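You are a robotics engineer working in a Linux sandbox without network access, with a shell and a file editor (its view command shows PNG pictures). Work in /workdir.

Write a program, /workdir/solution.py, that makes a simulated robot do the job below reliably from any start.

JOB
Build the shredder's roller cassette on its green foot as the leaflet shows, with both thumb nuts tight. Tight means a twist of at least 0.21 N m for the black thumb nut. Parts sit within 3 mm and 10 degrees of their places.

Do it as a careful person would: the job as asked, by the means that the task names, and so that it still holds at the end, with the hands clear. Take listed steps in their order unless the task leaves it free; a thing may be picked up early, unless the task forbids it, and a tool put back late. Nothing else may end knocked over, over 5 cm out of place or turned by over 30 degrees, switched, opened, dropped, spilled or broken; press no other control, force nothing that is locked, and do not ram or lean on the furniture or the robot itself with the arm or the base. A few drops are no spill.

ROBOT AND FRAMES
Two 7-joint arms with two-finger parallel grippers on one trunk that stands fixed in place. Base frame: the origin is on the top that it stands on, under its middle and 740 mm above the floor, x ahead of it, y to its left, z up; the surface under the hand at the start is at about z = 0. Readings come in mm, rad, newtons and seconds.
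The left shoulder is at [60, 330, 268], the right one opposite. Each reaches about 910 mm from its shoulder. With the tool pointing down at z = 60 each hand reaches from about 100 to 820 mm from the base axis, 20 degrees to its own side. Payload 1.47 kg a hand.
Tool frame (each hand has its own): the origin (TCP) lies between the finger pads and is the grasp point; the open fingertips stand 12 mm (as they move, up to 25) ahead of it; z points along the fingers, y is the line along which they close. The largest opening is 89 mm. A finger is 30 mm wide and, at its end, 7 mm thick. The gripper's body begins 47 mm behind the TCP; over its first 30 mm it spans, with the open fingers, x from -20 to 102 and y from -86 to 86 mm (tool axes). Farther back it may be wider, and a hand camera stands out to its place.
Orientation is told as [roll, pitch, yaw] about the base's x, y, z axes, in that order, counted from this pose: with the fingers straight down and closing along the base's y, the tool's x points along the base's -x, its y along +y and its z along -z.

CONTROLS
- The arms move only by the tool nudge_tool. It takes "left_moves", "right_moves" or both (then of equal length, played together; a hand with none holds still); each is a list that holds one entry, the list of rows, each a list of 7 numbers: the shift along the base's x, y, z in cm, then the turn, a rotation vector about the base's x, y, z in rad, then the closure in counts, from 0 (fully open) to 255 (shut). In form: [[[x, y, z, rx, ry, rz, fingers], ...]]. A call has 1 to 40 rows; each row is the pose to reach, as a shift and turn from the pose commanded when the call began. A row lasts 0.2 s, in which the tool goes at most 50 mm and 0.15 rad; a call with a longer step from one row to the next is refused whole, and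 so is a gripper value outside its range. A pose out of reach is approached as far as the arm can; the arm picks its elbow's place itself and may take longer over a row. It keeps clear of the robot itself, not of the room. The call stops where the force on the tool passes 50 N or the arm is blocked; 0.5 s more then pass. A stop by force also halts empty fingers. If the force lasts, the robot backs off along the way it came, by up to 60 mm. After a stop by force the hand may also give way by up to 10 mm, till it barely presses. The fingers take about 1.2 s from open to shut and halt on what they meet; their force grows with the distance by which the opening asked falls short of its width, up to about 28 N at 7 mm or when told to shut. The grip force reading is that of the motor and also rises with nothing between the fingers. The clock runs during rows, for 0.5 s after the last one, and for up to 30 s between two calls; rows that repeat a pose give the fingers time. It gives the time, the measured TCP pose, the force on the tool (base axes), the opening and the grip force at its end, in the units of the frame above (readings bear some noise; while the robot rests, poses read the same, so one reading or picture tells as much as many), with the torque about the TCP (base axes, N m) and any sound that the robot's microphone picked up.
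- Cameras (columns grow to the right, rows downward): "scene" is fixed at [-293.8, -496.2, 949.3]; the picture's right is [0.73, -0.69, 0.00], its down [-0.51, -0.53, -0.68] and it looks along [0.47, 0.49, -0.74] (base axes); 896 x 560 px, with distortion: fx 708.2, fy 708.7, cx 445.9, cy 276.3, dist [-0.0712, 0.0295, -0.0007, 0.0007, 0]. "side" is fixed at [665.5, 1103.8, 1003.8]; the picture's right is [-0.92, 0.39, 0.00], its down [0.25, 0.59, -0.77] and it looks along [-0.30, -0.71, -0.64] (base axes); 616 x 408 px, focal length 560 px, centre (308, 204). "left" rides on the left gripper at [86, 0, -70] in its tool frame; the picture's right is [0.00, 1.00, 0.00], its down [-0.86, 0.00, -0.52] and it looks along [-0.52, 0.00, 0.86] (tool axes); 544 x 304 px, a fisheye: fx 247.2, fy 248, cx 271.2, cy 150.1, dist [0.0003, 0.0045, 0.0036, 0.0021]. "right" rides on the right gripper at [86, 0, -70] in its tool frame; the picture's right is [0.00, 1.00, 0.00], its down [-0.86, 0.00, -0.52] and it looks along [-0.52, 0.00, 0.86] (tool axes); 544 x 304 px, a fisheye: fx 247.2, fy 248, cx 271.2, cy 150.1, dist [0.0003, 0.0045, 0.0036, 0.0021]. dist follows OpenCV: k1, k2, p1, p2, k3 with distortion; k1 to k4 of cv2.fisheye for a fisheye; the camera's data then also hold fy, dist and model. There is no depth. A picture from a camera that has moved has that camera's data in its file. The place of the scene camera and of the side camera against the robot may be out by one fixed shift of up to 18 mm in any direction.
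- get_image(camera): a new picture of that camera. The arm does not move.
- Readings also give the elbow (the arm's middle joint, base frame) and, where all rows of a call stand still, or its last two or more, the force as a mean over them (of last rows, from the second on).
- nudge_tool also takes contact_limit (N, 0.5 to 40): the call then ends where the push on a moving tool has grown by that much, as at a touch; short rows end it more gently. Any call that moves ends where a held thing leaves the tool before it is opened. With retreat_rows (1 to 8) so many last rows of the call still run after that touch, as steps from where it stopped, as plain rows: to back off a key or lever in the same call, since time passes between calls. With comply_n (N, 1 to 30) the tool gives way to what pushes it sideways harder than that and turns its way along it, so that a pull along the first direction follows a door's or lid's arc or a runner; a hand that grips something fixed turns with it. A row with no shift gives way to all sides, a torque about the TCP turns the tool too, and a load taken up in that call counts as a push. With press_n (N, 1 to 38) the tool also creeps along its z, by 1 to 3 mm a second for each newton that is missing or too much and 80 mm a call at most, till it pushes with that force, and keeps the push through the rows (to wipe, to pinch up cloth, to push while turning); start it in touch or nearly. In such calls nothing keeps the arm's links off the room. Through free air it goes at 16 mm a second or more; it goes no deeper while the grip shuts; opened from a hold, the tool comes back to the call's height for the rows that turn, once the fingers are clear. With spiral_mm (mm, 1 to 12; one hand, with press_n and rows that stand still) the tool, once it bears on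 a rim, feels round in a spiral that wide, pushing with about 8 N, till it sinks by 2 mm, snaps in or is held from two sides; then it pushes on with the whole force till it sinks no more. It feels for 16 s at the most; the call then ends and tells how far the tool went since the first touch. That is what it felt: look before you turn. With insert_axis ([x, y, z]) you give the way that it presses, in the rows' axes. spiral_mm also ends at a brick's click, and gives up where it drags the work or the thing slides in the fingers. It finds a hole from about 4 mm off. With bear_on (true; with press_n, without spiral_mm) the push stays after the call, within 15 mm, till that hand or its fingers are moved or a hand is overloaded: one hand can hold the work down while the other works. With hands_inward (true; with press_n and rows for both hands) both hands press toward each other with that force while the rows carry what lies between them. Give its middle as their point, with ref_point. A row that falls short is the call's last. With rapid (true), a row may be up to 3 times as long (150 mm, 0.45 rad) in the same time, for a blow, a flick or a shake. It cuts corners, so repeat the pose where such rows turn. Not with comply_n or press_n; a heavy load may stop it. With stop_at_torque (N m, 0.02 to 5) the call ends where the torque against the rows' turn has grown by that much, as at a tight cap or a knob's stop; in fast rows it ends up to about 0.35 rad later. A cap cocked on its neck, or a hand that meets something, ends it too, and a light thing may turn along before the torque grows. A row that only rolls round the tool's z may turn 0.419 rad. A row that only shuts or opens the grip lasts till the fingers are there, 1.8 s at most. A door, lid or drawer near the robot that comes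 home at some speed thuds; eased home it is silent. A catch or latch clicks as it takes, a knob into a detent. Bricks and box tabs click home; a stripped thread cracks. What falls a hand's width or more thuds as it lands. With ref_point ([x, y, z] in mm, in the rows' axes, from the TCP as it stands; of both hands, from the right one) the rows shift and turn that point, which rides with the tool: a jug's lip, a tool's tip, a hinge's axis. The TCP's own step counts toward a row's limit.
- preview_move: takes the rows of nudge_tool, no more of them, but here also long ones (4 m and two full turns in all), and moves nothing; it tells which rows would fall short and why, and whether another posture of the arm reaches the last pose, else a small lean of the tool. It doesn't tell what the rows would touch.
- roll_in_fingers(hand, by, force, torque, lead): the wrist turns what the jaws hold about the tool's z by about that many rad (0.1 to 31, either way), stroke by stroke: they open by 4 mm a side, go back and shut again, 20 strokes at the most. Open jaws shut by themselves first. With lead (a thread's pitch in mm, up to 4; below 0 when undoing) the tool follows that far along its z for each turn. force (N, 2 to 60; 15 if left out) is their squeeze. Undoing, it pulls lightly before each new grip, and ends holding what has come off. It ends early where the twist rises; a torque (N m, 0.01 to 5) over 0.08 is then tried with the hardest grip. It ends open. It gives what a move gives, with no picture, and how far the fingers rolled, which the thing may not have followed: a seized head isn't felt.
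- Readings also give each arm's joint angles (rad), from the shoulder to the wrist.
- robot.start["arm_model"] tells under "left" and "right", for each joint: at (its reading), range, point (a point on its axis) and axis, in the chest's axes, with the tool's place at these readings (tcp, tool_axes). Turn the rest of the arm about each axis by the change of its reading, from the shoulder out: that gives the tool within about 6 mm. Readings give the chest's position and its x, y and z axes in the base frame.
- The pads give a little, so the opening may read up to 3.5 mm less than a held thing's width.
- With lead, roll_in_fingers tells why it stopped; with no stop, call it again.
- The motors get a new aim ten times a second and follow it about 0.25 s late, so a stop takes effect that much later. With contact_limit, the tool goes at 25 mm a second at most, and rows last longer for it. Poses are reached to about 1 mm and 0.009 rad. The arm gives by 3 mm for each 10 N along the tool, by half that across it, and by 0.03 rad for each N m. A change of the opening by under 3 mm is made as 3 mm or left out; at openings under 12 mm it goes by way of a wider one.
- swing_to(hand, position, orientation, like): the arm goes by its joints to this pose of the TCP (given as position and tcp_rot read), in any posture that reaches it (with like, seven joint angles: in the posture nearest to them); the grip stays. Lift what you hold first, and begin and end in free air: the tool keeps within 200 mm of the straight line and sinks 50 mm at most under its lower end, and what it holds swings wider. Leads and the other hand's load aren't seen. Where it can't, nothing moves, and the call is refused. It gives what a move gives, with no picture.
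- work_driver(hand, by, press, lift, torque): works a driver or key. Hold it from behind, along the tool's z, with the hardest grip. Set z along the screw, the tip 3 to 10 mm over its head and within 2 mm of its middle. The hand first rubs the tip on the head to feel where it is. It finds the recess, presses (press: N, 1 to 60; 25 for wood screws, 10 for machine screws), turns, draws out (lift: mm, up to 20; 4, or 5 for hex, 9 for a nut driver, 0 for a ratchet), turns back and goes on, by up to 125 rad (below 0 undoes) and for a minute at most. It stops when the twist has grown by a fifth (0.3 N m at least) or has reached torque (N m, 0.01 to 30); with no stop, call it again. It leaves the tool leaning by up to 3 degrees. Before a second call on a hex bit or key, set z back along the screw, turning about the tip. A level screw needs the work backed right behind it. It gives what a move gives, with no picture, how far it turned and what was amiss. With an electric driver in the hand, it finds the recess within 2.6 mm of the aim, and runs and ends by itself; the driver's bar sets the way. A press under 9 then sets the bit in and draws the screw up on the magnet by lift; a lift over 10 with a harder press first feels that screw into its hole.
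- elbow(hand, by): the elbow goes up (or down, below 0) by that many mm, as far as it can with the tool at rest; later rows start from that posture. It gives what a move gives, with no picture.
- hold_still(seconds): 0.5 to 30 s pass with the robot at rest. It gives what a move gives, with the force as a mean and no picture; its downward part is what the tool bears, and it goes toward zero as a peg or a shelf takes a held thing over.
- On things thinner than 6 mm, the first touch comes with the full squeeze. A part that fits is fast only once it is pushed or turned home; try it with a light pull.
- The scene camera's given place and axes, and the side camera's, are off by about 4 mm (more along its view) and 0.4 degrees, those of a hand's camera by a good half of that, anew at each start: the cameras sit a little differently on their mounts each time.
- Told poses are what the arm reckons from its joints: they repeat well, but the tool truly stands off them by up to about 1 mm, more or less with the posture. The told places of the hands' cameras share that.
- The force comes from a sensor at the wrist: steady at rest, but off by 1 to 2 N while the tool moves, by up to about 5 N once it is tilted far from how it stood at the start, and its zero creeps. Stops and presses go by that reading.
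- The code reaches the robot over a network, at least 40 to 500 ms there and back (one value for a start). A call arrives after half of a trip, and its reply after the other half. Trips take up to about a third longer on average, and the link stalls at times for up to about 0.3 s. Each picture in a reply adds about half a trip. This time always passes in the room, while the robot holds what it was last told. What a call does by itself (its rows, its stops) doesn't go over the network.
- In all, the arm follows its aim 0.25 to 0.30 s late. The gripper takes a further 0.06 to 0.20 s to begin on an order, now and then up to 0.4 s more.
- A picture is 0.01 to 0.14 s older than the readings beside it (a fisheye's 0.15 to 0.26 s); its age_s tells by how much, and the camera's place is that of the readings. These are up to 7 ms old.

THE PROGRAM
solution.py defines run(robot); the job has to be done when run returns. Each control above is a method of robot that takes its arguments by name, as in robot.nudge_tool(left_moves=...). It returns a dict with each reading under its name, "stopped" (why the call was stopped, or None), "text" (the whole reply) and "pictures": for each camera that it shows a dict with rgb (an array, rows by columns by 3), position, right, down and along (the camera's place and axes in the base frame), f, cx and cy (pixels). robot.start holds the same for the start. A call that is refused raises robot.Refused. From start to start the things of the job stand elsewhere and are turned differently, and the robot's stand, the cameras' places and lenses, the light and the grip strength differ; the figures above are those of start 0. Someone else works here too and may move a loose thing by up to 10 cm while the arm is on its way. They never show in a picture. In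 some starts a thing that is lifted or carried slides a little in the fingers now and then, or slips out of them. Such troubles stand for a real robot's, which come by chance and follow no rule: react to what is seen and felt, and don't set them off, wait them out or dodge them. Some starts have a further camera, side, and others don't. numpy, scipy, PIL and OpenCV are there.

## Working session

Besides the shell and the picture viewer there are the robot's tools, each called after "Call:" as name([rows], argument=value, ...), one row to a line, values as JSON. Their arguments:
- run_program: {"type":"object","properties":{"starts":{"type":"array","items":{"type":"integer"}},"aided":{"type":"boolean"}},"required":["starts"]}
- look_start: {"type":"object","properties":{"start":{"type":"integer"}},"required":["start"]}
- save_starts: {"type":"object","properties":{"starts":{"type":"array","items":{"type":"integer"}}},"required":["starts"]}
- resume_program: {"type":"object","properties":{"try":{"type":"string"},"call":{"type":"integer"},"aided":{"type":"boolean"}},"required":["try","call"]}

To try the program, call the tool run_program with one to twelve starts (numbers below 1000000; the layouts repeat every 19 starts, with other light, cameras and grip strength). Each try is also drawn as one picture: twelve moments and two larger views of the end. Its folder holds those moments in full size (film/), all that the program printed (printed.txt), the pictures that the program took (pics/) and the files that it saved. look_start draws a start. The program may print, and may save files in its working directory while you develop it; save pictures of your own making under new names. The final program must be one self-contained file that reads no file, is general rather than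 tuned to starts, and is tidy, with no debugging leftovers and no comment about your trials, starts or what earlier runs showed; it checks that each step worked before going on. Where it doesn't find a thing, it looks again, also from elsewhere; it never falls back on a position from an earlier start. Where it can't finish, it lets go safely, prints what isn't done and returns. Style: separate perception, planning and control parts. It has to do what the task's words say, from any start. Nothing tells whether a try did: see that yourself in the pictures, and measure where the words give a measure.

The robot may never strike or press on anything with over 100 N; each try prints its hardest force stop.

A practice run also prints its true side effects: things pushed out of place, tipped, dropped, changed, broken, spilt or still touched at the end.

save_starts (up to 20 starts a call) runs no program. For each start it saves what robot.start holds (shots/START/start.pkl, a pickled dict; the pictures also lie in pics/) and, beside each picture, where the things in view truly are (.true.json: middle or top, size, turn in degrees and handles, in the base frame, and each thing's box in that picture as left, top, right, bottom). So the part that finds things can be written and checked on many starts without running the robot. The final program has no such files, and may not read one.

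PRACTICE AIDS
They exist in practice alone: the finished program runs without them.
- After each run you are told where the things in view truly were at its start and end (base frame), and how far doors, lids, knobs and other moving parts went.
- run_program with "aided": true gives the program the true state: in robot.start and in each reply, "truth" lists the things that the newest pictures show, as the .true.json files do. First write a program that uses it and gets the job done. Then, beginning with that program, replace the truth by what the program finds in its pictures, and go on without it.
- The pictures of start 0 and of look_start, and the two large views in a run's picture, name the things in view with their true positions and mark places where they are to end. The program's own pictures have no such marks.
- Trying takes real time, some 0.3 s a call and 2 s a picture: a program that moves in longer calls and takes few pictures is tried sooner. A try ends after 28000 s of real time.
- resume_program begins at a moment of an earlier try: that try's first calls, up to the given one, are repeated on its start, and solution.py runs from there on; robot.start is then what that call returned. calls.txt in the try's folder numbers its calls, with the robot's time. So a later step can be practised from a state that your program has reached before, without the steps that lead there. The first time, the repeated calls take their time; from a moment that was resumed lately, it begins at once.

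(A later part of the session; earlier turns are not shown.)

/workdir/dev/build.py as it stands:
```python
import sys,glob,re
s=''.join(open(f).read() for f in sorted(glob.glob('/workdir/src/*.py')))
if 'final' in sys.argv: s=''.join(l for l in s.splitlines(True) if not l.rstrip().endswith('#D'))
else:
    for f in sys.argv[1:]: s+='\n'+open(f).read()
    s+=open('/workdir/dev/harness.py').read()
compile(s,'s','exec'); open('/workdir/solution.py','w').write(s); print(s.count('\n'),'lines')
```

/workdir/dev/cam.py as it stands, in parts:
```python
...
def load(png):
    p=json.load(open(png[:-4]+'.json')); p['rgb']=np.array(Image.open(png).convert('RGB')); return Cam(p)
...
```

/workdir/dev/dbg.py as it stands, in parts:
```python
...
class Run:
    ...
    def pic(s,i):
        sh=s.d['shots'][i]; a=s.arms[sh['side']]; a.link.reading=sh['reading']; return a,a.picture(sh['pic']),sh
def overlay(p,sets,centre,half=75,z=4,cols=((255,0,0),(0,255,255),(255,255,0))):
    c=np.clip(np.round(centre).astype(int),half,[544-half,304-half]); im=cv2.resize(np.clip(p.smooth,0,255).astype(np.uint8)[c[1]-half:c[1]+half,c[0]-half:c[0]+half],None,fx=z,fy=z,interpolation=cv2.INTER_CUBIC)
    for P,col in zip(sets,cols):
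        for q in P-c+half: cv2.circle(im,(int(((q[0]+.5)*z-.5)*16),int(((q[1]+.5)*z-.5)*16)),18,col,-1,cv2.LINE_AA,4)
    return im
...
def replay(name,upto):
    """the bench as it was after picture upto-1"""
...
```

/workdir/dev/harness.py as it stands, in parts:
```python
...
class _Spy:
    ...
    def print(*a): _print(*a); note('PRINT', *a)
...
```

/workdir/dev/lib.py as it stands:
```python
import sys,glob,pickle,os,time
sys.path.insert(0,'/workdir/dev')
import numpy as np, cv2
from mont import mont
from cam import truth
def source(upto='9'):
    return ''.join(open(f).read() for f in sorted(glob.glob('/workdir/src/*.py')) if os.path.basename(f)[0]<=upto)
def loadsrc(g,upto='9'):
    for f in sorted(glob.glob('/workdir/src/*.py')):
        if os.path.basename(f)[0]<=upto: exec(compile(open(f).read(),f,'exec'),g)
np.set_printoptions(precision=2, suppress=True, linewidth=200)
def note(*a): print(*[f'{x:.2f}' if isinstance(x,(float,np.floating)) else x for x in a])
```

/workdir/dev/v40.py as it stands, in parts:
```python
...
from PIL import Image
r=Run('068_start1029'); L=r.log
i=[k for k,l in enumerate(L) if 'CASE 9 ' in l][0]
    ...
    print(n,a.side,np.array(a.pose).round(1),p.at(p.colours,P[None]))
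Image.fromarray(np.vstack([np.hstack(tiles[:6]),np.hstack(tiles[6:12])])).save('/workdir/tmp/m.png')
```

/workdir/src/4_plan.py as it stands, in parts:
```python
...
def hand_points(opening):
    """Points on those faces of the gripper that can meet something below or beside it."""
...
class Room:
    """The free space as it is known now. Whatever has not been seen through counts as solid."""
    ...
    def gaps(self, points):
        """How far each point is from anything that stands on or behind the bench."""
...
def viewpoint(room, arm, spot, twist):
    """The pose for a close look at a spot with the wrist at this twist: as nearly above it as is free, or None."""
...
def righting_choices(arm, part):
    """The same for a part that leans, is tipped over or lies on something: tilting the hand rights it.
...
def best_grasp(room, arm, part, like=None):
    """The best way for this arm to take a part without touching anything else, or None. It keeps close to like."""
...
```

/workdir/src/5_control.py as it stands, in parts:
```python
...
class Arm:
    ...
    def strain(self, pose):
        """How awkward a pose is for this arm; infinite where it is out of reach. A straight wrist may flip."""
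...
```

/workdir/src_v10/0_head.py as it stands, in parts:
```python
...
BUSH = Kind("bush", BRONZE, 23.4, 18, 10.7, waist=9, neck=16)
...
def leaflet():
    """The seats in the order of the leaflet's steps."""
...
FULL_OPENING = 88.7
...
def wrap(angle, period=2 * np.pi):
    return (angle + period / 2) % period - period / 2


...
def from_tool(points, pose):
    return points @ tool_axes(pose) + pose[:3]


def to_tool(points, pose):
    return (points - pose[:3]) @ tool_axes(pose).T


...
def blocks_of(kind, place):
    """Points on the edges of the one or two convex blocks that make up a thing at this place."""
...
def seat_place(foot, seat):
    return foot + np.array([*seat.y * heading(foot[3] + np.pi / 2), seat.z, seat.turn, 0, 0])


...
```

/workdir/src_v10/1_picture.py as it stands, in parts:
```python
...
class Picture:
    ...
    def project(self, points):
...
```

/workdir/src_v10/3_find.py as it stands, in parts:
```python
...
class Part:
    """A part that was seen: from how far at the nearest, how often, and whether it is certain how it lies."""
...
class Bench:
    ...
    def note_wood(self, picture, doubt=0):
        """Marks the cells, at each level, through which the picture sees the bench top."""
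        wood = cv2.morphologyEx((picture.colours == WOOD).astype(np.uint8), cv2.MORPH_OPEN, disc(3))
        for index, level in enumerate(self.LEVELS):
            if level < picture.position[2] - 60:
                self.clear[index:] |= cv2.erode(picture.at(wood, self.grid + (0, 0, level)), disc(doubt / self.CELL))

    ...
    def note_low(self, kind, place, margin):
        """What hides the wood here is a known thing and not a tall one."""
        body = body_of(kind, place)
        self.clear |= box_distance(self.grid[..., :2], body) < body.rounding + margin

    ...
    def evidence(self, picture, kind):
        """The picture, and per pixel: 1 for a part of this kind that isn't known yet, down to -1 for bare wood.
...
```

```bash
cd /workdir/dev; cat > v42.py <<'E'
from dbg import *
r,b=replay('068_start1029',24)
for s in leaflet()[:14]: b.built[s]=Part(s.kind,seat_place(b.foot,s))
b.loose=[]; room=Room(b); print(b.foot)
a=r.arms['left']; a.link.reading=r.d['start']; a.foot=b.foot
part=Part(BUSH,np.array([371.87,-25.44,10.05,0,-0.71,1.11])); E=np.vstack(blocks_of(BUSH,part.place)); print(E.min(0),E.max(0))
res=[]
for cost,pose,d in righting_choices(a,part):
    if abs(wrap(pose.yaw-np.pi))>0.5: continue
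    op=round(2*abs(to_tool(E,pose)[:,1]).max()+5); P=from_tool(hand_points(op),pose); g=room.gaps(P); k=g.argmin()
    res.append((g.min(),cost,a.strain(pose),op,np.array(pose),P[k],hand_points(op)[k]))
for x in sorted(res,key=lambda x:-x[0])[:6]: print(*[np.round(v,1) for v in x])
E
python3 v42.py
```

```text
[329.58  50.09   0.    -0.     0.     0.  ]
[367.27 -32.22   0.99] [393.28  -6.13  25.87]
4.0 50.4 0.0 32 [395.8 -17.8  31.8   3.2  -0.2] [550.3   1.7 143.2] [ 130.   -12.5 -140. ]
4.0 51.1 0.0 32 [395.8 -17.8  35.8   3.2  -0.2] [550.3   1.7 147.2] [ 130.   -12.5 -140. ]
1.3 49.8 0.0 35 [395.5 -21.2  31.8   2.9  -0.2] [370.2 -40.7  11.2] [-16.   24.5  24.3]
1.3 50.5 0.0 35 [395.5 -21.2  35.8   2.9  -0.2] [370.2 -40.7  15.2] [-16.   24.5  24.3]
1.3 49.9 0.0 32 [391.8 -18.   31.8   3.2  -0.2] [370.2   4.1  11. ] [-16.  -23.   24.5]
1.3 50.6 0.0 32 [391.8 -18.   35.8   3.2  -0.2] [370.2   4.1  15. ] [-16.  -23.   24.5]
```

```bash
cd /workdir/dev; cat > v43.py <<'E'
from dbg import *
import time,sys
cases={'1021':(558,294),'1024':(513,304),'1033':(524,172),'1029':(382,-19)}
for n,spot in cases.items():
    r,b=replay('068_start'+n,24)
    N=208 if n=='1029' else len(r.d['shots'])
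    for i in range(24,N): b.note_wood(r.pic(i)[1])
    for s in leaflet()[:14]: b.built[s]=Part(s.kind,seat_place(b.foot,s))
    b.loose=[]
    for a in r.arms.values(): a.link.reading=r.d['start']; a.foot=b.foot; a.opening=FULL_OPENING
    place=np.array([*spot,18,0,np.pi,0]) if n!='1029' else np.array([371.87,-25.44,10.05,0,-0.71,1.11])
    pickle.dump((b,place),open(f'/workdir/tmp/bench{n}.pkl','wb')) if 0 else None
    j=int((spot[1]+1100)/4); print(n,'edge',[int(-300+4*(np.argmin(l[160:,j])+160)) for l in b.clear])
    for margin in (14,25,40,55,70):
        b.note_low(BUSH,place,margin); room=Room(b); t=time.time()
        gs=[best_grasp(room,a,Part(BUSH,place)) for a in r.arms.values()]
        print(n,margin,[None if g is None else (np.round(g.pose[3:],1).tolist(),g.opening,round(float(g.down_at),1),round(g.cost)) for g in gs],round(time.time()-t,1))
        if any(gs): break
E
python3 v43.py
```

```text
1021 edge [572, 580, 588, 596]
1021 14 [None, None] 2.0
1021 25 [None, None] 2.0
1021 40 [([5.8, -0.6], 28, 0.9, 34), ([0.3, -0.6], 39, 0.9, 31)] 1.6
1024 edge [524, 536, 548, 580]
1024 14 [None, None] 2.2
1024 25 [None, None] 2.2
1024 40 [([5.2, -0.6], 39, 0.9, 27), ([-2.6, 0.6], 39, 0.9, 46)] 0.6
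1033 edge [564, 576, 944, 944]
1033 14 [None, None] 4.3
1033 25 [([5.2, -0.2], 39, 0.9, 30), None] 3.2
1029 edge [564, 568, 576, 592]
1029 14 [([3.2, -0.2], 43, -0.2, 54), ([-3.1, -0.2], 43, -0.2, 54)] 13.1
```

```bash
cd /workdir; cat > dev/x_d4.py <<'E'
DROPS = {'gear': 0, 'gear cover': 0, 'ring': 0, 'spacer': 0, 'end plate': 0, 'bush': 3, 'thumb nut': 2}
UPTO = 0.9
import builtins
def print(*a):
    if not str(a[0]).startswith(('Trying again', 'A bush')): builtins.print(*a)
E
python3 dev/build.py dev/x_drop.py dev/x_d4.py
```

```text
2056 lines
```

Call:
run_program(starts=[1020,1021,1022,1024,1025,1027,1028,1029,1032,1033], aided=true)

```text
start 1020: the program ran to its end; ended at 3683 s after 2375 calls; force stops 0; side effects: none; picture: runs/069_start1020/film.png
truly, at the start (base frame, mm): cream gear middle [446.0, 65.0, 6.0], turned -172.0 degrees; cream gear middle [152.0, 454.0, 6.0], turned -161.0 degrees; black gear cover middle [111.0, -73.0, 4.0], turned 94.0 degrees; ribbed steel ring middle [304.0, 293.0, 6.0], turned -122.0 degrees; blue spacer middle [510.0, -372.0, 6.0], turned 26.0 degrees; ribbed steel ring middle [219.0, 150.0, 6.0], turned -20.0 degrees; blue spacer middle [324.0, -330.0, 6.0], turned -68.0 degrees; ribbed steel ring middle [231.0, 26.0, 6.0], turned 136.0 degrees; blue spacer middle [517.0, -184.0, 6.0], turned -60.0 degrees; ribbed steel ring middle [354.0, 538.0, 6.0], turned 81.0 degrees; blue spacer middle [434.0, 133.0, 6.0], turned 148.0 degrees; ribbed steel ring middle [517.0, 359.0, 6.0], turned -77.0 degrees; blue spacer middle [290.0, -128.0, 6.0], turned 86.0 degrees; green end plate middle [448.0, -187.0, 5.0], turned 86.0 degrees; bronze bush middle [278.0, 440.0, 9.0], turned -170.0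 degrees; bronze bush middle [465.0, 210.0, 9.0], turned 54.0 degrees
truly, at the end (base frame, mm): cream gear middle [330.0, 122.0, 24.0], turned -150.0 degrees; cream gear middle [330.0, 78.0, 24.0], turned 160.0 degrees; black gear cover middle [330.0, 100.0, 35.0], turned 90.0 degrees; ribbed steel ring middle [330.0, 122.0, 67.0], turned -150.0 degrees; blue spacer middle [330.0, 122.0, 78.0], turned 41.0 degrees; ribbed steel ring middle [330.0, 78.0, 78.0], turned -18.0 degrees; blue spacer middle [330.0, 78.0, 45.0], turned -53.0 degrees; ribbed steel ring middle [330.0, 122.0, 45.0], turned 89.0 degrees; blue spacer middle [330.0, 78.0, 89.0], turned 30.0 degrees; ribbed steel ring middle [330.0, 78.0, 56.0], turned 40.0 degrees; blue spacer middle [331.0, 122.0, 56.0], turned 147.0 degrees; ribbed steel ring middle [330.0, 122.0, 89.0], turned -90.0 degrees; blue spacer middle [330.0, 78.0, 67.0], turned 72.0 degrees; green end plate middle [330.0, 100.0, 101.0], turned 90.0 degrees; bronze bush middle [330.0, 122.0, 106.0], turned 146.0 degrees; bronze bush middle [330.0, 78.0, 106.0], turned 76.0 degrees
The cassette is built and both thumb nuts are tight.
sim 3683 s, real 2752 s, cpu 230 s, 2375 calls, 483 pics

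start 1021: the program ran to its end; ended at 2497 s after 1385 calls; force stops 0; side effects: none; picture: runs/069_start1021/film.png
truly, at the start (base frame, mm): cream gear middle [135.0, 202.0, 6.0], turned -95.0 degrees; cream gear middle [369.0, 450.0, 6.0], turned -138.0 degrees; black gear cover middle [313.0, -76.0, 4.0], turned -79.0 degrees; ribbed steel ring middle [483.0, 284.0, 6.0], turned -80.0 degrees; blue spacer middle [110.0, 38.0, 6.0], turned -177.0 degrees; ribbed steel ring middle [315.0, 325.0, 6.0], turned 44.0 degrees; blue spacer middle [167.0, 93.0, 6.0], turned 24.0 degrees; ribbed steel ring middle [252.0, 419.0, 6.0], turned 160.0 degrees; blue spacer middle [358.0, -296.0, 6.0], turned -88.0 degrees; ribbed steel ring middle [475.0, 550.0, 6.0], turned -144.0 degrees; blue spacer middle [134.0, -146.0, 6.0], turned 4.0 degrees; ribbed steel ring middle [484.0, 463.0, 6.0], turned -3.0 degrees; blue spacer middle [229.0, -246.0, 6.0], turned -173.0 degrees; green end plate middle [561.0, -140.0, 5.0], turned 24.0 degrees; bronze bush middle [249.0, 151.0, 9.0], turned 146.0 degrees; bronze bush middle [498.0, 375.0, 9.0], turned -12.0 degrees
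truly, at the end (base frame, mm): cream gear middle [330.0, 128.0, 24.0], turned -80.0 degrees; cream gear middle [330.0, 172.0, 24.0], turned 150.0 degrees; black gear cover middle [330.0, 150.0, 35.0], turned -90.0 degrees; ribbed steel ring middle [330.0, 128.0, 78.0], turned -20.0 degrees; ribbed steel ring middle [330.0, 172.0, 67.0], turned -30.0 degrees; blue spacer middle [330.0, 128.0, 45.0], turned 26.0 degrees; ribbed steel ring middle [330.0, 172.0, 89.0], turned 150.0 degrees; blue spacer middle [330.0, 172.0, 56.0], turned -88.0 degrees; ribbed steel ring middle [330.0, 172.0, 45.0], turned -150.0 degrees; blue spacer middle [330.0, 172.0, 78.0], turned 1.0 degrees; ribbed steel ring middle [330.0, 128.0, 56.0], turned -20.0 degrees; blue spacer middle [330.0, 128.0, 67.0], turned -177.0 degrees; green end plate middle [330.0, 150.0, 101.0], turned 90.0 degrees; bronze bush middle [330.0, 128.0, 106.0], turned 76.0 degrees; bronze bush middle [330.0, 172.0, 106.0], turned 120.0 degrees; black thumb nut middle [330.0, 225.0, 123.0], turned 137.0 degrees
The cassette is built and both thumb nuts are tight.
sim 2497 s, real 1791 s, cpu 127 s, 1385 calls, 265 pics

start 1022: the program ran to its end; ended at 2411 s after 1444 calls; force stops 0; side effects: none; picture: runs/069_start1022/film.png
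truly, at the start (base frame, mm): cream gear middle [278.0, -31.0, 6.0], turned 127.0 degrees; cream gear middle [222.0, 248.0, 6.0], turned 2.0 degrees; black gear cover middle [280.0, -162.0, 4.0], turned 13.0 degrees; ribbed steel ring middle [335.0, 538.0, 6.0], turned -18.0 degrees; blue spacer middle [492.0, -250.0, 6.0], turned -61.0 degrees; ribbed steel ring middle [197.0, 401.0, 6.0], turned 41.0 degrees; blue spacer middle [484.0, 70.0, 6.0], turned -6.0 degrees; ribbed steel ring middle [352.0, 395.0, 6.0], turned 113.0 degrees; blue spacer middle [216.0, 158.0, 6.0], turned -75.0 degrees; ribbed steel ring middle [470.0, 607.0, 6.0], turned -28.0 degrees; blue spacer middle [435.0, -71.0, 6.0], turned 84.0 degrees; ribbed steel ring middle [483.0, 413.0, 6.0], turned -108.0 degrees; blue spacer middle [496.0, -143.0, 6.0], turned -73.0 degrees; green end plate middle [400.0, 57.0, 5.0], turned 89.0 degrees; bronze bush middle [407.0, 304.0, 9.0], turned 96.0 degrees; bronze bush middle [417.0, 222.0, 9.0], turned 139.0 degrees
truly, at the end (base frame, mm): cream gear middle [330.0, 172.0, 24.0], turned 149.0 degrees; cream gear middle [330.0, 128.0, 24.0], turned 43.0 degrees; black gear cover middle [330.0, 150.0, 35.0], turned 90.0 degrees; ribbed steel ring middle [330.0, 128.0, 78.0], turned -79.0 degrees; blue spacer middle [330.0, 128.0, 67.0], turned -58.0 degrees; ribbed steel ring middle [330.0, 172.0, 89.0], turned -30.0 degrees; blue spacer middle [330.0, 172.0, 78.0], turned 24.0 degrees; ribbed steel ring middle [330.0, 172.0, 45.0], turned 88.0 degrees; blue spacer middle [330.0, 172.0, 56.0], turned -58.0 degrees; ribbed steel ring middle [330.0, 128.0, 56.0], turned -81.0 degrees; blue spacer middle [330.0, 128.0, 45.0], turned 69.0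 degrees; ribbed steel ring middle [330.0, 172.0, 67.0], turned -93.0 degrees; blue spacer middle [330.0, 128.0, 89.0], turned -73.0 degrees; green end plate middle [330.0, 150.0, 101.0], turned 90.0 degrees; bronze bush middle [330.0, 172.0, 106.0], turned -72.0 degrees; bronze bush middle [330.0, 128.0, 106.0], turned 30.0 degrees
The cassette is built and both thumb nuts are tight.
sim 2411 s, real 1801 s, cpu 136 s, 1444 calls, 296 pics

start 1024: the program ran to its end; ended at 3103 s after 1667 calls; force stops 0; side effects: none; picture: runs/069_start1024/film.png
truly, at the start (base frame, mm): cream gear middle [445.0, 67.0, 6.0], turned -82.0 degrees; cream gear middle [379.0, 489.0, 6.0], turned 95.0 degrees; black gear cover middle [132.0, -93.0, 4.0], turned -119.0 degrees; ribbed steel ring middle [191.0, 224.0, 6.0], turned -161.0 degrees; blue spacer middle [404.0, 0.0, 6.0], turned 164.0 degrees; ribbed steel ring middle [186.0, 465.0, 6.0], turned 26.0 degrees; blue spacer middle [239.0, 84.0, 6.0], turned -148.0 degrees; ribbed steel ring middle [456.0, 386.0, 6.0], turned 163.0 degrees; blue spacer middle [385.0, -321.0, 6.0], turned -170.0 degrees; ribbed steel ring middle [279.0, 439.0, 6.0], turned 47.0 degrees; blue spacer middle [263.0, -141.0, 6.0], turned 74.0 degrees; ribbed steel ring middle [246.0, 342.0, 6.0], turned -73.0 degrees; blue spacer middle [374.0, -241.0, 6.0], turned -131.0 degrees; green end plate middle [504.0, -220.0, 5.0], turned -119.0 degrees; bronze bush middle [362.0, 311.0, 9.0], turned -61.0 degrees; bronze bush middle [443.0, 453.0, 9.0], turned -135.0 degrees
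truly, at the end (base frame, mm): cream gear middle [330.0, 128.0, 24.0], turned -23.0 degrees; cream gear middle [330.0, 172.0, 24.0], turned 35.0 degrees; black gear cover middle [330.0, 150.0, 35.0], turned -90.0 degrees; ribbed steel ring middle [330.0, 172.0, 89.0], turned -149.0 degrees; blue spacer middle [329.0, 128.0, 45.0], turned 165.0 degrees; ribbed steel ring middle [330.0, 128.0, 78.0], turned -21.0 degrees; blue spacer middle [330.0, 172.0, 56.0], turned -151.0 degrees; ribbed steel ring middle [330.0, 128.0, 56.0], turned 161.0 degrees; blue spacer middle [330.0, 128.0, 89.0], turned -137.0 degrees; ribbed steel ring middle [330.0, 172.0, 45.0], turned 32.0 degrees; blue spacer middle [329.0, 128.0, 67.0], turned 71.0 degrees; ribbed steel ring middle [330.0, 172.0, 67.0], turned -89.0 degrees; blue spacer middle [330.0, 172.0, 78.0], turned -133.0 degrees; green end plate middle [330.0, 150.0, 101.0], turned -90.0 degrees; bronze bush middle [330.0, 128.0, 106.0], turned -138.0 degrees; bronze bush middle [330.0, 172.0, 106.0], turned 153.0 degrees
The cassette is built and both thumb nuts are tight.
sim 3102 s, real 2116 s, cpu 157 s, 1667 calls, 307 pics

start 1025: the program ran to its end; ended at 3174 s after 1804 calls; force stops 0; side effects: none; picture: runs/069_start1025/film.png
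truly, at the start (base frame, mm): cream gear middle [435.0, 305.0, 6.0], turned 82.0 degrees; cream gear middle [201.0, 81.0, 6.0], turned 2.0 degrees; black gear cover middle [283.0, -321.0, 4.0], turned -95.0 degrees; ribbed steel ring middle [170.0, 392.0, 6.0], turned 114.0 degrees; blue spacer middle [518.0, 25.0, 6.0], turned -73.0 degrees; ribbed steel ring middle [348.0, 267.0, 6.0], turned 150.0 degrees; blue spacer middle [270.0, -186.0, 6.0], turned 139.0 degrees; ribbed steel ring middle [417.0, 68.0, 6.0], turned -91.0 degrees; blue spacer middle [247.0, -122.0, 6.0], turned 154.0 degrees; ribbed steel ring middle [552.0, 405.0, 6.0], turned -66.0 degrees; blue spacer middle [175.0, -159.0, 6.0], turned 5.0 degrees; ribbed steel ring middle [252.0, 233.0, 6.0], turned -114.0 degrees; blue spacer middle [409.0, -376.0, 6.0], turned -74.0 degrees; green end plate middle [437.0, -204.0, 5.0], turned 106.0 degrees; bronze bush middle [320.0, 426.0, 9.0], turned 170.0 degrees; bronze bush middle [517.0, -57.0, 9.0], turned -18.0 degrees
truly, at the end (base frame, mm): cream gear middle [330.0, 28.0, 24.0], turned 100.0 degrees; cream gear middle [330.0, 72.0, 24.0], turned 30.0 degrees; black gear cover middle [330.0, 50.0, 35.0], turned -90.0 degrees; ribbed steel ring middle [330.0, 72.0, 89.0], turned 91.0 degrees; blue spacer middle [330.0, 28.0, 89.0], turned -70.0 degrees; ribbed steel ring middle [330.0, 28.0, 56.0], turned 101.0 degrees; blue spacer middle [330.0, 28.0, 45.0], turned 136.0 degrees; ribbed steel ring middle [330.0, 72.0, 45.0], turned -31.0 degrees; blue spacer middle [330.0, 28.0, 67.0], turned 153.0 degrees; ribbed steel ring middle [330.0, 72.0, 67.0], turned -91.0 degrees; blue spacer middle [330.0, 72.0, 78.0], turned -29.0 degrees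; ribbed steel ring middle [330.0, 28.0, 78.0], turned 159.0 degrees; blue spacer middle [329.0, 72.0, 56.0], turned -60.0 degrees; green end plate middle [330.0, 50.0, 101.0], turned 90.0 degrees; bronze bush middle [330.0, 28.0, 106.0], turned 95.0 degrees; bronze bush middle [330.0, 72.0, 106.0], turned 19.0 degrees
The cassette is built and both thumb nuts are tight.
sim 3174 s, real 2180 s, cpu 153 s, 1804 calls, 369 pics

start 1027: the program ran to its end; ended at 2572 s after 1511 calls; force stops 0; side effects: none; picture: runs/069_start1027/film.png
truly, at the start (base frame, mm): cream gear middle [376.0, 214.0, 6.0], turned 78.0 degrees; cream gear middle [242.0, 281.0, 6.0], turned -6.0 degrees; black gear cover middle [361.0, -234.0, 4.0], turned 51.0 degrees; ribbed steel ring middle [339.0, 303.0, 6.0], turned 16.0 degrees; blue spacer middle [508.0, -23.0, 6.0], turned 115.0 degrees; ribbed steel ring middle [415.0, 55.0, 6.0], turned -178.0 degrees; blue spacer middle [287.0, -94.0, 6.0], turned 172.0 degrees; ribbed steel ring middle [266.0, 394.0, 6.0], turned -53.0 degrees; blue spacer middle [384.0, -73.0, 6.0], turned -112.0 degrees; ribbed steel ring middle [214.0, 158.0, 6.0], turned 73.0 degrees; blue spacer middle [495.0, -206.0, 6.0], turned -100.0 degrees; ribbed steel ring middle [428.0, 306.0, 6.0], turned 82.0 degrees; blue spacer middle [229.0, -161.0, 6.0], turned -25.0 degrees; green end plate middle [304.0, -457.0, 5.0], turned 105.0 degrees; bronze bush middle [447.0, 469.0, 9.0], turned 170.0 degrees; bronze bush middle [232.0, 64.0, 9.0], turned -48.0 degrees
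truly, at the end (base frame, mm): cream gear middle [330.0, 72.0, 24.0], turned 89.0 degrees; cream gear middle [330.0, 28.0, 24.0], turned -18.0 degrees; black gear cover middle [330.0, 50.0, 35.0], turned 90.0 degrees; ribbed steel ring middle [330.0, 28.0, 56.0], turned -23.0 degrees; blue spacer middle [330.0, 28.0, 89.0], turned 91.0 degrees; ribbed steel ring middle [330.0, 72.0, 45.0], turned -92.0 degrees; blue spacer middle [330.0, 72.0, 56.0], turned -157.0 degrees; ribbed steel ring middle [330.0, 72.0, 89.0], turned -90.0 degrees; blue spacer middle [330.0, 28.0, 67.0], turned -157.0 degrees; ribbed steel ring middle [330.0, 28.0, 78.0], turned 39.0 degrees; blue spacer middle [330.0, 73.0, 78.0], turned 4.0 degrees; ribbed steel ring middle [330.0, 72.0, 67.0], turned 87.0 degrees; blue spacer middle [330.0, 28.0, 45.0], turned -42.0 degrees; green end plate middle [330.0, 50.0, 101.0], turned 90.0 degrees; bronze bush middle [330.0, 28.0, 106.0], turned -81.0 degrees; bronze bush middle [330.0, 72.0, 106.0], turned 15.0 degrees
The cassette is built and both thumb nuts are tight.
sim 2572 s, real 1931 s, cpu 196 s, 1511 calls, 309 pics

start 1028: the program ran to its end; ended at 2459 s after 1341 calls; force stops 0; side effects: none; picture: runs/069_start1028/film.png
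truly, at the start (base frame, mm): cream gear middle [215.0, 314.0, 6.0], turned 169.0 degrees; cream gear middle [193.0, 532.0, 6.0], turned -143.0 degrees; black gear cover middle [120.0, -93.0, 4.0], turned -91.0 degrees; ribbed steel ring middle [104.0, 484.0, 6.0], turned 30.0 degrees; blue spacer middle [228.0, -161.0, 6.0], turned -35.0 degrees; ribbed steel ring middle [348.0, 302.0, 6.0], turned 157.0 degrees; blue spacer middle [399.0, 63.0, 6.0], turned 70.0 degrees; ribbed steel ring middle [401.0, 499.0, 6.0], turned -55.0 degrees; blue spacer middle [233.0, -352.0, 6.0], turned 144.0 degrees; ribbed steel ring middle [394.0, 411.0, 6.0], turned 90.0 degrees; blue spacer middle [275.0, -107.0, 6.0], turned 168.0 degrees; ribbed steel ring middle [197.0, 161.0, 6.0], turned 44.0 degrees; blue spacer middle [510.0, -163.0, 6.0], turned -90.0 degrees; green end plate middle [377.0, -162.0, 5.0], turned -87.0 degrees; bronze bush middle [248.0, -19.0, 9.0], turned 105.0 degrees; bronze bush middle [203.0, -13.0, 9.0], turned 71.0 degrees
truly, at the end (base frame, mm): cream gear middle [280.0, 78.0, 24.0], turned 160.0 degrees; cream gear middle [280.0, 122.0, 24.0], turned 150.0 degrees; black gear cover middle [280.0, 100.0, 35.0], turned -90.0 degrees; ribbed steel ring middle [280.0, 122.0, 89.0], turned -31.0 degrees; blue spacer middle [280.0, 122.0, 56.0], turned -20.0 degrees; ribbed steel ring middle [280.0, 122.0, 67.0], turned 151.0 degrees; blue spacer middle [280.0, 79.0, 45.0], turned 70.0 degrees; ribbed steel ring middle [280.0, 78.0, 56.0], turned -80.0 degrees; blue spacer middle [280.0, 78.0, 89.0], turned 163.0 degrees; ribbed steel ring middle [280.0, 122.0, 45.0], turned 90.0 degrees; blue spacer middle [280.0, 78.0, 67.0], turned -162.0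 degrees; ribbed steel ring middle [280.0, 78.0, 78.0], turned 98.0 degrees; blue spacer middle [281.0, 122.0, 78.0], turned 78.0 degrees; green end plate middle [280.0, 100.0, 101.0], turned -90.0 degrees; bronze bush middle [280.0, 78.0, 106.0], turned 138.0 degrees; bronze bush middle [280.0, 122.0, 106.0], turned -173.0 degrees
The cassette is built and both thumb nuts are tight.
sim 2459 s, real 1822 s, cpu 179 s, 1341 calls, 270 pics

start 1029: the program ran to its end; ended at 2324 s after 1323 calls; force stops 0; side effects: none; picture: runs/069_start1029/film.png
truly, at the start (base frame, mm): cream gear middle [241.0, 199.0, 6.0], turned -145.0 degrees; cream gear middle [296.0, 406.0, 6.0], turned 98.0 degrees; black gear cover middle [359.0, -282.0, 4.0], turned -101.0 degrees; ribbed steel ring middle [286.0, 486.0, 6.0], turned -93.0 degrees; blue spacer middle [102.0, -208.0, 6.0], turned 49.0 degrees; ribbed steel ring middle [418.0, 227.0, 6.0], turned 43.0 degrees; blue spacer middle [162.0, -107.0, 6.0], turned 89.0 degrees; ribbed steel ring middle [99.0, 193.0, 6.0], turned -136.0 degrees; blue spacer middle [391.0, -133.0, 6.0], turned 28.0 degrees; ribbed steel ring middle [448.0, 396.0, 6.0], turned -78.0 degrees; blue spacer middle [163.0, 42.0, 6.0], turned -80.0 degrees; ribbed steel ring middle [607.0, 295.0, 6.0], turned -102.0 degrees; blue spacer middle [425.0, -18.0, 6.0], turned -156.0 degrees; green end plate middle [511.0, -323.0, 5.0], turned -96.0 degrees; bronze bush middle [192.0, 303.0, 9.0], turned 106.0 degrees; bronze bush middle [478.0, 19.0, 9.0], turned -37.0 degrees
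truly, at the end (base frame, mm): cream gear middle [330.0, 28.0, 24.0], turned -140.0 degrees; cream gear middle [330.0, 72.0, 24.0], turned 90.0 degrees; black gear cover middle [330.0, 50.0, 35.0], turned -90.0 degrees; ribbed steel ring middle [330.0, 72.0, 67.0], turned -151.0 degrees; blue spacer middle [330.0, 29.0, 89.0], turned 6.0 degrees; ribbed steel ring middle [330.0, 72.0, 45.0], turned 31.0 degrees; blue spacer middle [330.0, 73.0, 78.0], turned 89.0 degrees; ribbed steel ring middle [330.0, 72.0, 89.0], turned -92.0 degrees; blue spacer middle [330.0, 28.0, 45.0], turned 36.0 degrees; ribbed steel ring middle [330.0, 28.0, 56.0], turned -80.0 degrees; blue spacer middle [329.0, 72.0, 56.0], turned -64.0 degrees; ribbed steel ring middle [330.0, 28.0, 78.0], turned 103.0 degrees; blue spacer middle [330.0, 28.0, 67.0], turned -156.0 degrees; green end plate middle [330.0, 50.0, 101.0], turned -90.0 degrees; bronze bush middle [330.0, 28.0, 106.0], turned 143.0 degrees; bronze bush middle [330.0, 72.0, 106.0], turned -3.0 degrees
The cassette is built and both thumb nuts are tight.
sim 2324 s, real 1703 s, cpu 119 s, 1323 calls, 259 pics

start 1032: the program ran to its end; ended at 3082 s after 1787 calls; force stops 0; side effects: none; picture: runs/069_start1032/film.png
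truly, at the start (base frame, mm): cream gear middle [475.0, 154.0, 6.0], turned -90.0 degrees; cream gear middle [275.0, 199.0, 6.0], turned 132.0 degrees; black gear cover middle [234.0, -235.0, 4.0], turned 51.0 degrees; ribbed steel ring middle [186.0, 308.0, 6.0], turned -166.0 degrees; blue spacer middle [565.0, -234.0, 6.0], turned -116.0 degrees; ribbed steel ring middle [158.0, 27.0, 6.0], turned -97.0 degrees; blue spacer middle [435.0, -14.0, 6.0], turned 9.0 degrees; ribbed steel ring middle [370.0, 220.0, 6.0], turned -85.0 degrees; blue spacer middle [506.0, -60.0, 6.0], turned 18.0 degrees; ribbed steel ring middle [568.0, 410.0, 6.0], turned 112.0 degrees; blue spacer middle [239.0, -19.0, 6.0], turned -4.0 degrees; ribbed steel ring middle [389.0, 373.0, 6.0], turned 66.0 degrees; blue spacer middle [562.0, -302.0, 6.0], turned 146.0 degrees; green end plate middle [429.0, -159.0, 5.0], turned -98.0 degrees; bronze bush middle [302.0, 372.0, 9.0], turned 130.0 degrees; bronze bush middle [179.0, 432.0, 9.0], turned 111.0 degrees
truly, at the end (base frame, mm): cream gear middle [330.0, 28.0, 24.0], turned -83.0 degrees; cream gear middle [330.0, 72.0, 24.0], turned 153.0 degrees; black gear cover middle [330.0, 50.0, 35.0], turned 90.0 degrees; ribbed steel ring middle [330.0, 72.0, 89.0], turned -150.0 degrees; blue spacer middle [330.0, 71.0, 78.0], turned -42.0 degrees; ribbed steel ring middle [330.0, 72.0, 67.0], turned -91.0 degrees; blue spacer middle [330.0, 28.0, 45.0], turned 13.0 degrees; ribbed steel ring middle [330.0, 28.0, 78.0], turned -79.0 degrees; blue spacer middle [331.0, 27.0, 89.0], turned 62.0 degrees; ribbed steel ring middle [330.0, 28.0, 56.0], turned 40.0 degrees; blue spacer middle [330.0, 72.0, 56.0], turned -3.0 degrees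; ribbed steel ring middle [330.0, 72.0, 45.0], turned 31.0 degrees; blue spacer middle [330.0, 28.0, 67.0], turned 148.0 degrees; green end plate middle [330.0, 50.0, 101.0], turned -90.0 degrees; bronze bush middle [330.0, 28.0, 106.0], turned 105.0 degrees; bronze bush middle [330.0, 72.0, 106.0], turned 64.0 degrees
The cassette is built and both thumb nuts are tight.
sim 3082 s, real 2179 s, cpu 194 s, 1787 calls, 366 pics

start 1033: the program ran to its end; ended at 3887 s after 2291 calls; force stops 0; side effects: none; picture: runs/069_start1033/film.png
truly, at the start (base frame, mm): cream gear middle [447.0, 406.0, 6.0], turned 132.0 degrees; cream gear middle [652.0, 267.0, 6.0], turned 133.0 degrees; black gear cover middle [11.0, 174.0, 4.0], turned 141.0 degrees; ribbed steel ring middle [488.0, 582.0, 6.0], turned 61.0 degrees; blue spacer middle [56.0, -101.0, 6.0], turned -13.0 degrees; ribbed steel ring middle [312.0, 534.0, 6.0], turned -35.0 degrees; blue spacer middle [218.0, 295.0, 6.0], turned 121.0 degrees; ribbed steel ring middle [610.0, 395.0, 6.0], turned 94.0 degrees; blue spacer middle [158.0, 166.0, 6.0], turned -92.0 degrees; ribbed steel ring middle [642.0, 553.0, 6.0], turned -98.0 degrees; blue spacer middle [200.0, 119.0, 6.0], turned -63.0 degrees; ribbed steel ring middle [283.0, 351.0, 6.0], turned 160.0 degrees; blue spacer middle [131.0, -2.0, 6.0], turned 134.0 degrees; green end plate middle [240.0, -176.0, 5.0], turned -44.0 degrees; bronze bush middle [559.0, 442.0, 9.0], turned 121.0 degrees; bronze bush middle [371.0, 387.0, 9.0], turned 166.0 degrees
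truly, at the end (base frame, mm): 
Not done, as the bush could not be seated. Still to be fitted: bush, thumb nut, thumb nut.
sim 3887 s, real 3242 s, cpu 618 s, 2291 calls, 528 pics
```

```bash
cd /workdir; rm -rf src_v11; cp -r src src_v11; cat runs/069_*/log.txt | grep "PRINT Trying" | sed 's/PRINT Trying again, as //' | cut -c1-70 | sort | uniq -c | sort -rn; grep -c TRUST runs/069_*/log.txt | cut -d: -f2 | tr '\n' ' '; echo; grep "STRAY\|DROP\|STEP bush\|righting\|TRUST\|PRINT\|margin\|relay\|grip \|unreach" runs/069_start1033/log.txt | sed 's/ \+/ /g' | cut -c1-84 | sed -n '/STEP bush/,$p' | grep -v "STEP\|practice" | tail -48
```

```text
     95 (practice drop).
      8 no bush is in sight and in reach.
      5 the bush could not be taken squarely.
      3 the left hand did not get where it was sent (stopped in row 13 (left h
      3 the bush is no longer where it was.
      2 the left hand did not get where it was sent (stopped in row 11 (left h
      2 the fingers missed the spacer.
      1 the right hand did not get where it was sent (stopped in row 7 (right 
      1 the right hand did not get where it was sent (stopped in row 6 (right 
      1 the right hand did not get where it was sent (stopped in row 19 (right
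      1 the right hand did not get where it was sent (stopped in row 10 (right
      1 the left hand did not get where it was sent (stopped in row 7 (left ha
      1 the left hand did not get where it was sent (stopped in row 24 (left h
      1 the left hand did not get where it was sent (stopped in row 18 (left h
      1 the left hand did not get where it was sent (stopped in row 12 (left h
      1 the left hand did not get where it was sent (stopped in row 10 (left h
      1 the fingers missed the thumb nut.
      1 the fingers missed the ring.
0 0 0 0 0 0 0 0 0 1 
 grip 23.9 28.1 [ 0.35 0.32 0.34 -0. -0. ]
 righting [390.75 466.28 30.16 4.78 -0.4 ] 0.77 1.34
 STRAY bush [538.51 518.73 0. 0. 0. 0. ]
 grip 23.9 25.5 [ 0.22 -0.36 -0.39 0.01 -0. ]
DROP bush 14 24 [106. -36. 78.]
 STRAY bush [413.05 223.28 18. -0. 3.14 0. ]
 margin 25
 margin 40
 margin 55
 margin 70
PRINT Trying again, as no bush is in sight and in reach.
 margin 25
 margin 40
 margin 55
 margin 70
PRINT Trying again, as no bush is in sight and in reach.
 margin 25
 margin 40
 margin 55
 margin 70
PRINT Trying again, as no bush is in sight and in reach.
 margin 25
 margin 40
 margin 55
 margin 70
PRINT Trying again, as no bush is in sight and in reach.
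 margin 25
 margin 40
 margin 55
 margin 70
PRINT Trying again, as no bush is in sight and in reach.
 margin 25
 margin 40
 margin 55
 margin 70
PRINT Trying again, as no bush is in sight and in reach.
 margin 25
 margin 40
 margin 55
 margin 70
PRINT Trying again, as no bush is in sight and in reach.
 margin 25
 margin 40
 margin 55
 margin 70
PRINT Trying again, as no bush is in sight and in reach.
PRINT Not done, as the bush could not be seated. Still to be fitted: bush, thumb nut
PRINT sim 3887 s, real 3242 s, cpu 618 s, 2291 calls, 528 pics
```

```bash
cd /workdir; for f in $(grep -l "taken squarely" runs/069_*/log.txt | head -3); do echo == $f; grep "STRAY\|DROP\|righting\|TRUST\|PRINT\|relay\|grip \|truth bronze" $f | sed 's/ \+/ /g' | awk '/truth/{t=$0; next} /STRAY/{print $0 " |" substr(t,19,32); next} {print}' | grep -m1 -B19 "taken squarely" | sed 's/ grip \([0-9.]*\).*/ g\1/; s/ STRAY bush/ S/; s/ righting/ R/' | tr -d '\n' | sed 's/ S \[/\n S [/g' | cut -c1-170; echo; done
```

```text
== runs/069_start1020/log.txt

 S [ 300.62 -136.87 18. -0. 3.14 0. ] | [299.0, -136.0, 9.0] -75.00 180 g23.5 R [ 306.47 -138.44 30.51 -3.4 -0.6 ] 0.90 23.41
 S [ 354.96 -198.51 1.03 0. -0.13 0.03] | [356.0, -197.0, 11.0] 144.00 66 g18.0 R [ 355.41 -196.81 33.31 -3.4 0. ] 0.00 0.01
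 S [ 365.05 -190.8 0.92 0. -0.07 0.05] | [366.0, -189.0, 12.0] 166.00 90 g18.0 R [ 365.77 -189.9 33.25 -3.56 0. ] 0.02 0.04
 S [ 364.17 -191.35 0.86 0. -0.11 0.01] | [364.0, -189.0, 12.0] 157.00 90 g18.0 R [ 364.26 -189.82 33.16 -3.2 0. ] 0.00 0.00
 S [ 358.34 -190.53 1.23 0. -0.06 0.1 ] | [359.0, -188.0, 12.0] 177.00 90 g18.0 R [ 359.69 -189.73 33.53 -3.65 0. ] 0.06 0.08
 S [ 368.36 -193.73 1.44 0. -0.16 0. ] | [369.0, -191.0, 12.0] 151.00 90 g18.0 R [ 368.36 -191.58 33.65 -3.14 0. ] 0.00 0.00
 S [ 361.59 -190.73 1.2 0. -0.06 0.1 ] | [362.0, -189.0, 12.0] -179.00 9PRINT Trying again, as the bush could not be taken squarely.
```

```bash
cd /workdir; grep -c "taken squarely" runs/069_*/log.txt | cut -d: -f2 | tr '\n' ' '; grep -B3 "STRAY bush \[ 365.05\|STRAY bush \[ 364.17" runs/069_start1020/log.txt | sed 's/ \+/ /g' | cut -c1-150; cd dev; cat > v44.py <<'E'
from dbg import *
from PIL import Image
r,b=replay('069_start1020',24); L=r.log
i=[k for k,l in enumerate(L) if 'STRAY bush [ 365.05' in l][0]
pics=[int(l.split()[1]) for l in L[:i] if l.strip().startswith('pic')][-4:]
P=np.array([366,-189,12.]); top=[];bot=[]; b.loose=[]
for n in pics:
    a,p,sh=r.pic(n); c=p.project(P[None])[0]
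    top.append(overlay(p,[],c,half=24,z=5))
    _,e=b.evidence(p,BUSH); c=np.clip(np.round(c).astype(int),24,[520,280]); e=e[c[1]-24:c[1]+24,c[0]-24:c[0]+24]
    bot.append(cv2.resize(np.dstack([(e*120+125).astype(np.uint8)]*3),None,fx=5,fy=5,interpolation=cv2.INTER_NEAREST))
Image.fromarray(np.vstack([np.hstack(top),np.hstack(bot)])).save('/workdir/tmp/m.png')
E
python3 v44.py; sed -n '/def tones/,/def at/p' ../src/1_picture.py | head -60
```

```text
5 0 0 0 0 0 0 0 0 0  stray bush [ 365.77 -189.9 16.37] 0.92/1/5 0.92/1/7 0.92/1/5 0.92/1/6 0.91/1/6
 level? [0.7 0.27 0.21]
 CASE 10 True
 STRAY bush [ 365.05 -190.8 0.92 0. -0.07 0.05]
--
 stray bush [ 364.26 -189.82 16.27] 0.93/1/7 0.93/1/7 0.93/1/10 0.93/1/5 0.93/1/4
 level? [0.7 0.24 0.24]
 CASE 11 True
 STRAY bush [ 364.17 -191.35 0.86 0. -0.11 0.01]
    def tones(self):
        """Per pixel: redness, blueness and brightness, as logarithms."""
        red, green, blue = np.log(self.smooth + 4).transpose(2, 0, 1)
        return np.dstack([red - green, blue - green, green])

    def wood_tone(self):
        """The tone of the bench top for this camera: the warmest wide stretch in front of the robot."""
        grid = ground_grid((100, -700), (600, 700), 10)
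        tones = self.at(self.tones, grid)[self.at(self.usable, grid) > 0]
        warmth = tones[:, 0] - tones[:, 1]
        return np.median(tones[abs(warmth - np.percentile(warmth, 85)) < 0.15], axis=0)

    def sort_colours(self, wood):
        """Gives each pixel its colour, judged against the bench top's tone and its brightness near by."""
        red, blue, light = (self.tones - wood).transpose(2, 0, 1)
        wooden = (abs(red) < 0.07) & (abs(blue) < 0.11) & (light > -0.9) & (self.usable > 0)
        shade = cv2.blur(light * wooden, (71, 71)) / (cv2.blur(wooden.astype(float), (71, 71)) + 0.02)
        grey, lit = (red < -0.04) & (blue > 0.06), light - shade
        rules = [(UNSEEN, self.usable == 0),
                 (WOOD, wooden),
                 (BRONZE, (red > 0.09) & (blue < -0.12)),
                 (BLUE, (red < -0.24) & (blue > 0.52)),
                 (GREEN, (red < -0.3) & (blue < 0.15)),
                 (BLACK, (lit < -0.9) | grey & (lit < -0.5)),
                 (BLACK | BRIGHT, grey & (lit < -0.15)),
                 (BRIGHT, grey)]
        self.colours = np.select([rule for _, rule in rules], [name for name, _ in rules], OTHER).astype(np.uint8)

    def share(self, colour, points):
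        """Which share of the points that the picture shows has this colour; none if it shows few."""
        colours = self.at(self.colours, points)
        seen = colours[colours != UNSEEN]
        return np.mean(seen & colour > 0) if len(seen) > 0.4 * colours.size else 0.0

    def across(self, points, tangents):
        """The pixels of points on edges, and the picture's directions across those edges."""
        pixels = self.project(points)
        along = self.project(points + 0.1 * tangents) - pixels
        return pixels, along[..., ::-1] * (1, -1) / np.linalg.norm(along, axis=-1, keepdims=True)

    def contrast(self, points, tangents):
        """From 0 to 1: how clearly the colour changes across each of these edge points."""
        pixels, normals = self.across(points, tangents)
        step = self.sample(self.smooth, pixels + 0.8 * normals) - self.sample(self.smooth, pixels - 0.8 * normals)
        step = np.linalg.norm(step, axis=-1) / (np.linalg.norm(self.sample(self.smooth, pixels), axis=-1) + 60)
        return step / (step + 0.12)

    def nearest_edges(self, points, tangents, reach):
        """Where the picture has an edge near each edge point: pixels, normals and whether it has one."""
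        pixels, normals = self.across(points, tangents)
        steps = np.arange(-reach - 1, reach + 1.01, 0.25)
        lines = pixels[:, None] + steps[:, None] * normals[:, None]
        profile = self.sample(self.smooth, lines, cv2.INTER_CUBIC)
        slope = np.linalg.norm(profile[:, 4:] - profile[:, :-4], axis=2)
        before, here, after, steps = slope[:, :-2], slope[:, 1:-1], slope[:, 2:], steps[3:-3]
        merit = here * ((here >= before) & (here > after)) * np.exp(-0.8 * (steps / reach) ** 2)
        best = np.arange(len(pixels)), merit.argmax(1)
        bend = np.minimum(before[best] - 2 * here[best] + after[best], -1e-6)
        offsets = steps[best[1]] + np.clip(0.125 * (before[best] - after[best]) / bend, -0.25, 0.25)
        return pixels + offsets[:, None] * normals, normals, merit[best] > 4
```

View /workdir/tmp/m.png

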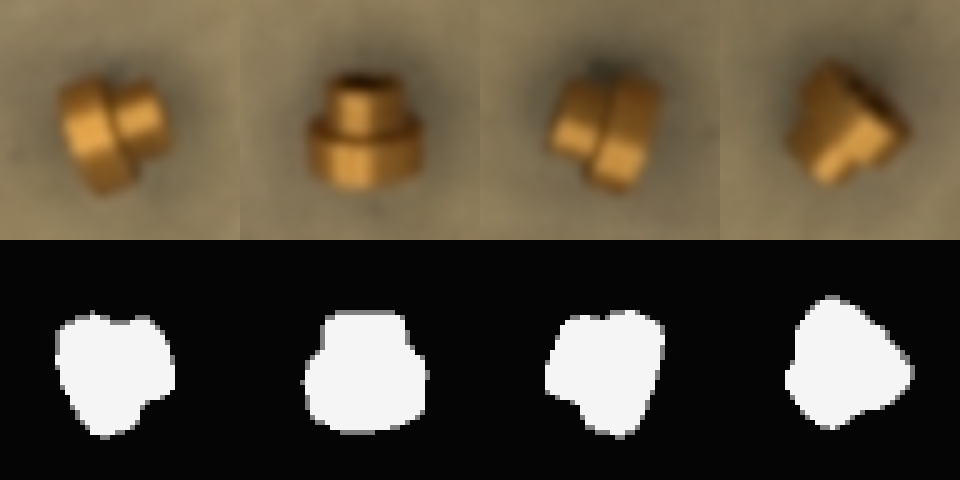

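```bash
cd /workdir/dev; grep -l "case" v*.py | tr '\n' ' '; ls ../runs/*/case*.pkl | cut -d/ -f3 | cut -c1-3 | uniq -c | tr '\n' ' '; f=$(grep -l "case\*" v*.py | tail -1); echo $f; cat $f | head -40
```

```text
v13.py v14.py v16.py v17.py v20.py v21.py v4.py v41.py v43.py v5.py v8.py      99 031     241 033      15 065     221 068     286 069 v21.py
from v14 import *
for run in sys.argv[1:]:
    fs=sorted(glob.glob(f'/workdir/runs/{run}/case*.pkl'),key=lambda f:int(f.split('case')[-1][:-4])); last=None
    for f in fs:
        n=f.split('case')[-1][:-4]
        c=pickle.load(open(f,'rb'))
        if c['found'] is None or c['kind'] not in('bush','thumb nut'): continue
        if last is not None and apart(last,c['found'])<4 and int(n)%9: continue
        last=c['found']
        c,b,ps,kind,t=loadcase(f'{run}:{n}')
        R=turn_of(c['found']); mid=blocks_of(kind,c['found'])[0].mean(0)
        s=''
        for guess in (np.r_[mid[:2],0,0,0,0],np.r_[mid[:2],kind.height,0,np.pi,0]):
            out=np.array([[*pl[:2],ag] for pl,ag in (fit_flat(p,kind,guess) for p in ps)])
            s+=' | %.2f (min %.2f) spread %.1f'%(out[:,2].mean(),out[:,2].min(),np.linalg.norm(out[:,:2]-np.median(out[:,:2],0),axis=1).mean())
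        print(run[2:3]+run[9:],n,kind.name[-4:],len(ps),'T',t and t['tilt'],'F %.0f z%.0f'%(np.degrees(np.arccos(np.clip(R[2,2],-1,1))),mid[2]),s)
```

```bash
cd /workdir/dev; sed -n '1,/return c,b/p' v14.py; python3 - <<'E'
import pickle,glob
import sys; sys.path.insert(0,'.')
from dbg import *
c=pickle.load(open('/workdir/runs/069_start1020/case10.pkl','rb')); print([t for t in c['truth'] if 'bush' in t['name']])
E
```

```text
# show case pictures with evidence and outlines: v14.py RUN:case ...
from lib import *
loadsrc(globals(),'3')
def loadcase(spec):
    run,n=spec.split(':'); c=pickle.load(open(f'/workdir/runs/{run}/case{int(n):02d}.pkl','rb'))
    K={k.name:k for k in DISCS+BARS}; b=Bench(); b.foot=c['foot']
    b.loose=[Part(K[k],p,250,2) for k,p in c['loose']]; b.built=[Part(K[k],p) for k,p in c['built']]
    ps=[]
    for q in c['pictures']:
        p=Picture.__new__(Picture); p.__dict__.update(q); p.smooth=q['rgb'].astype(np.float32); ps.append(p)
    kind=K[c['kind']]; ref=c['found'] if c['found'] is not None else c['spot']
    ts=sorted((t for t in c['truth'] or [] if c['kind'].split()[-1] in t['name']),key=lambda t:np.hypot(*(np.array(t['centre'][:2])-ref[:2])))[:1]
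    return c,b,ps,kind,ts[0] if ts else None
[{'name': 'bronze bush', 'centre': [330.0, 122.0, 106.0], 'size': [24.0, 24.0, 18.0], 'yaw': 146.0, 'tilt': 0, 'foot_top_z': [97.0, 115.0]}, {'name': 'bronze bush', 'centre': [366.0, -189.0, 12.0], 'size': [24.0, 24.0, 18.0], 'yaw': 166.0, 'tilt': 90, 'foot_top_z': [-3.0, 27.0]}]
```

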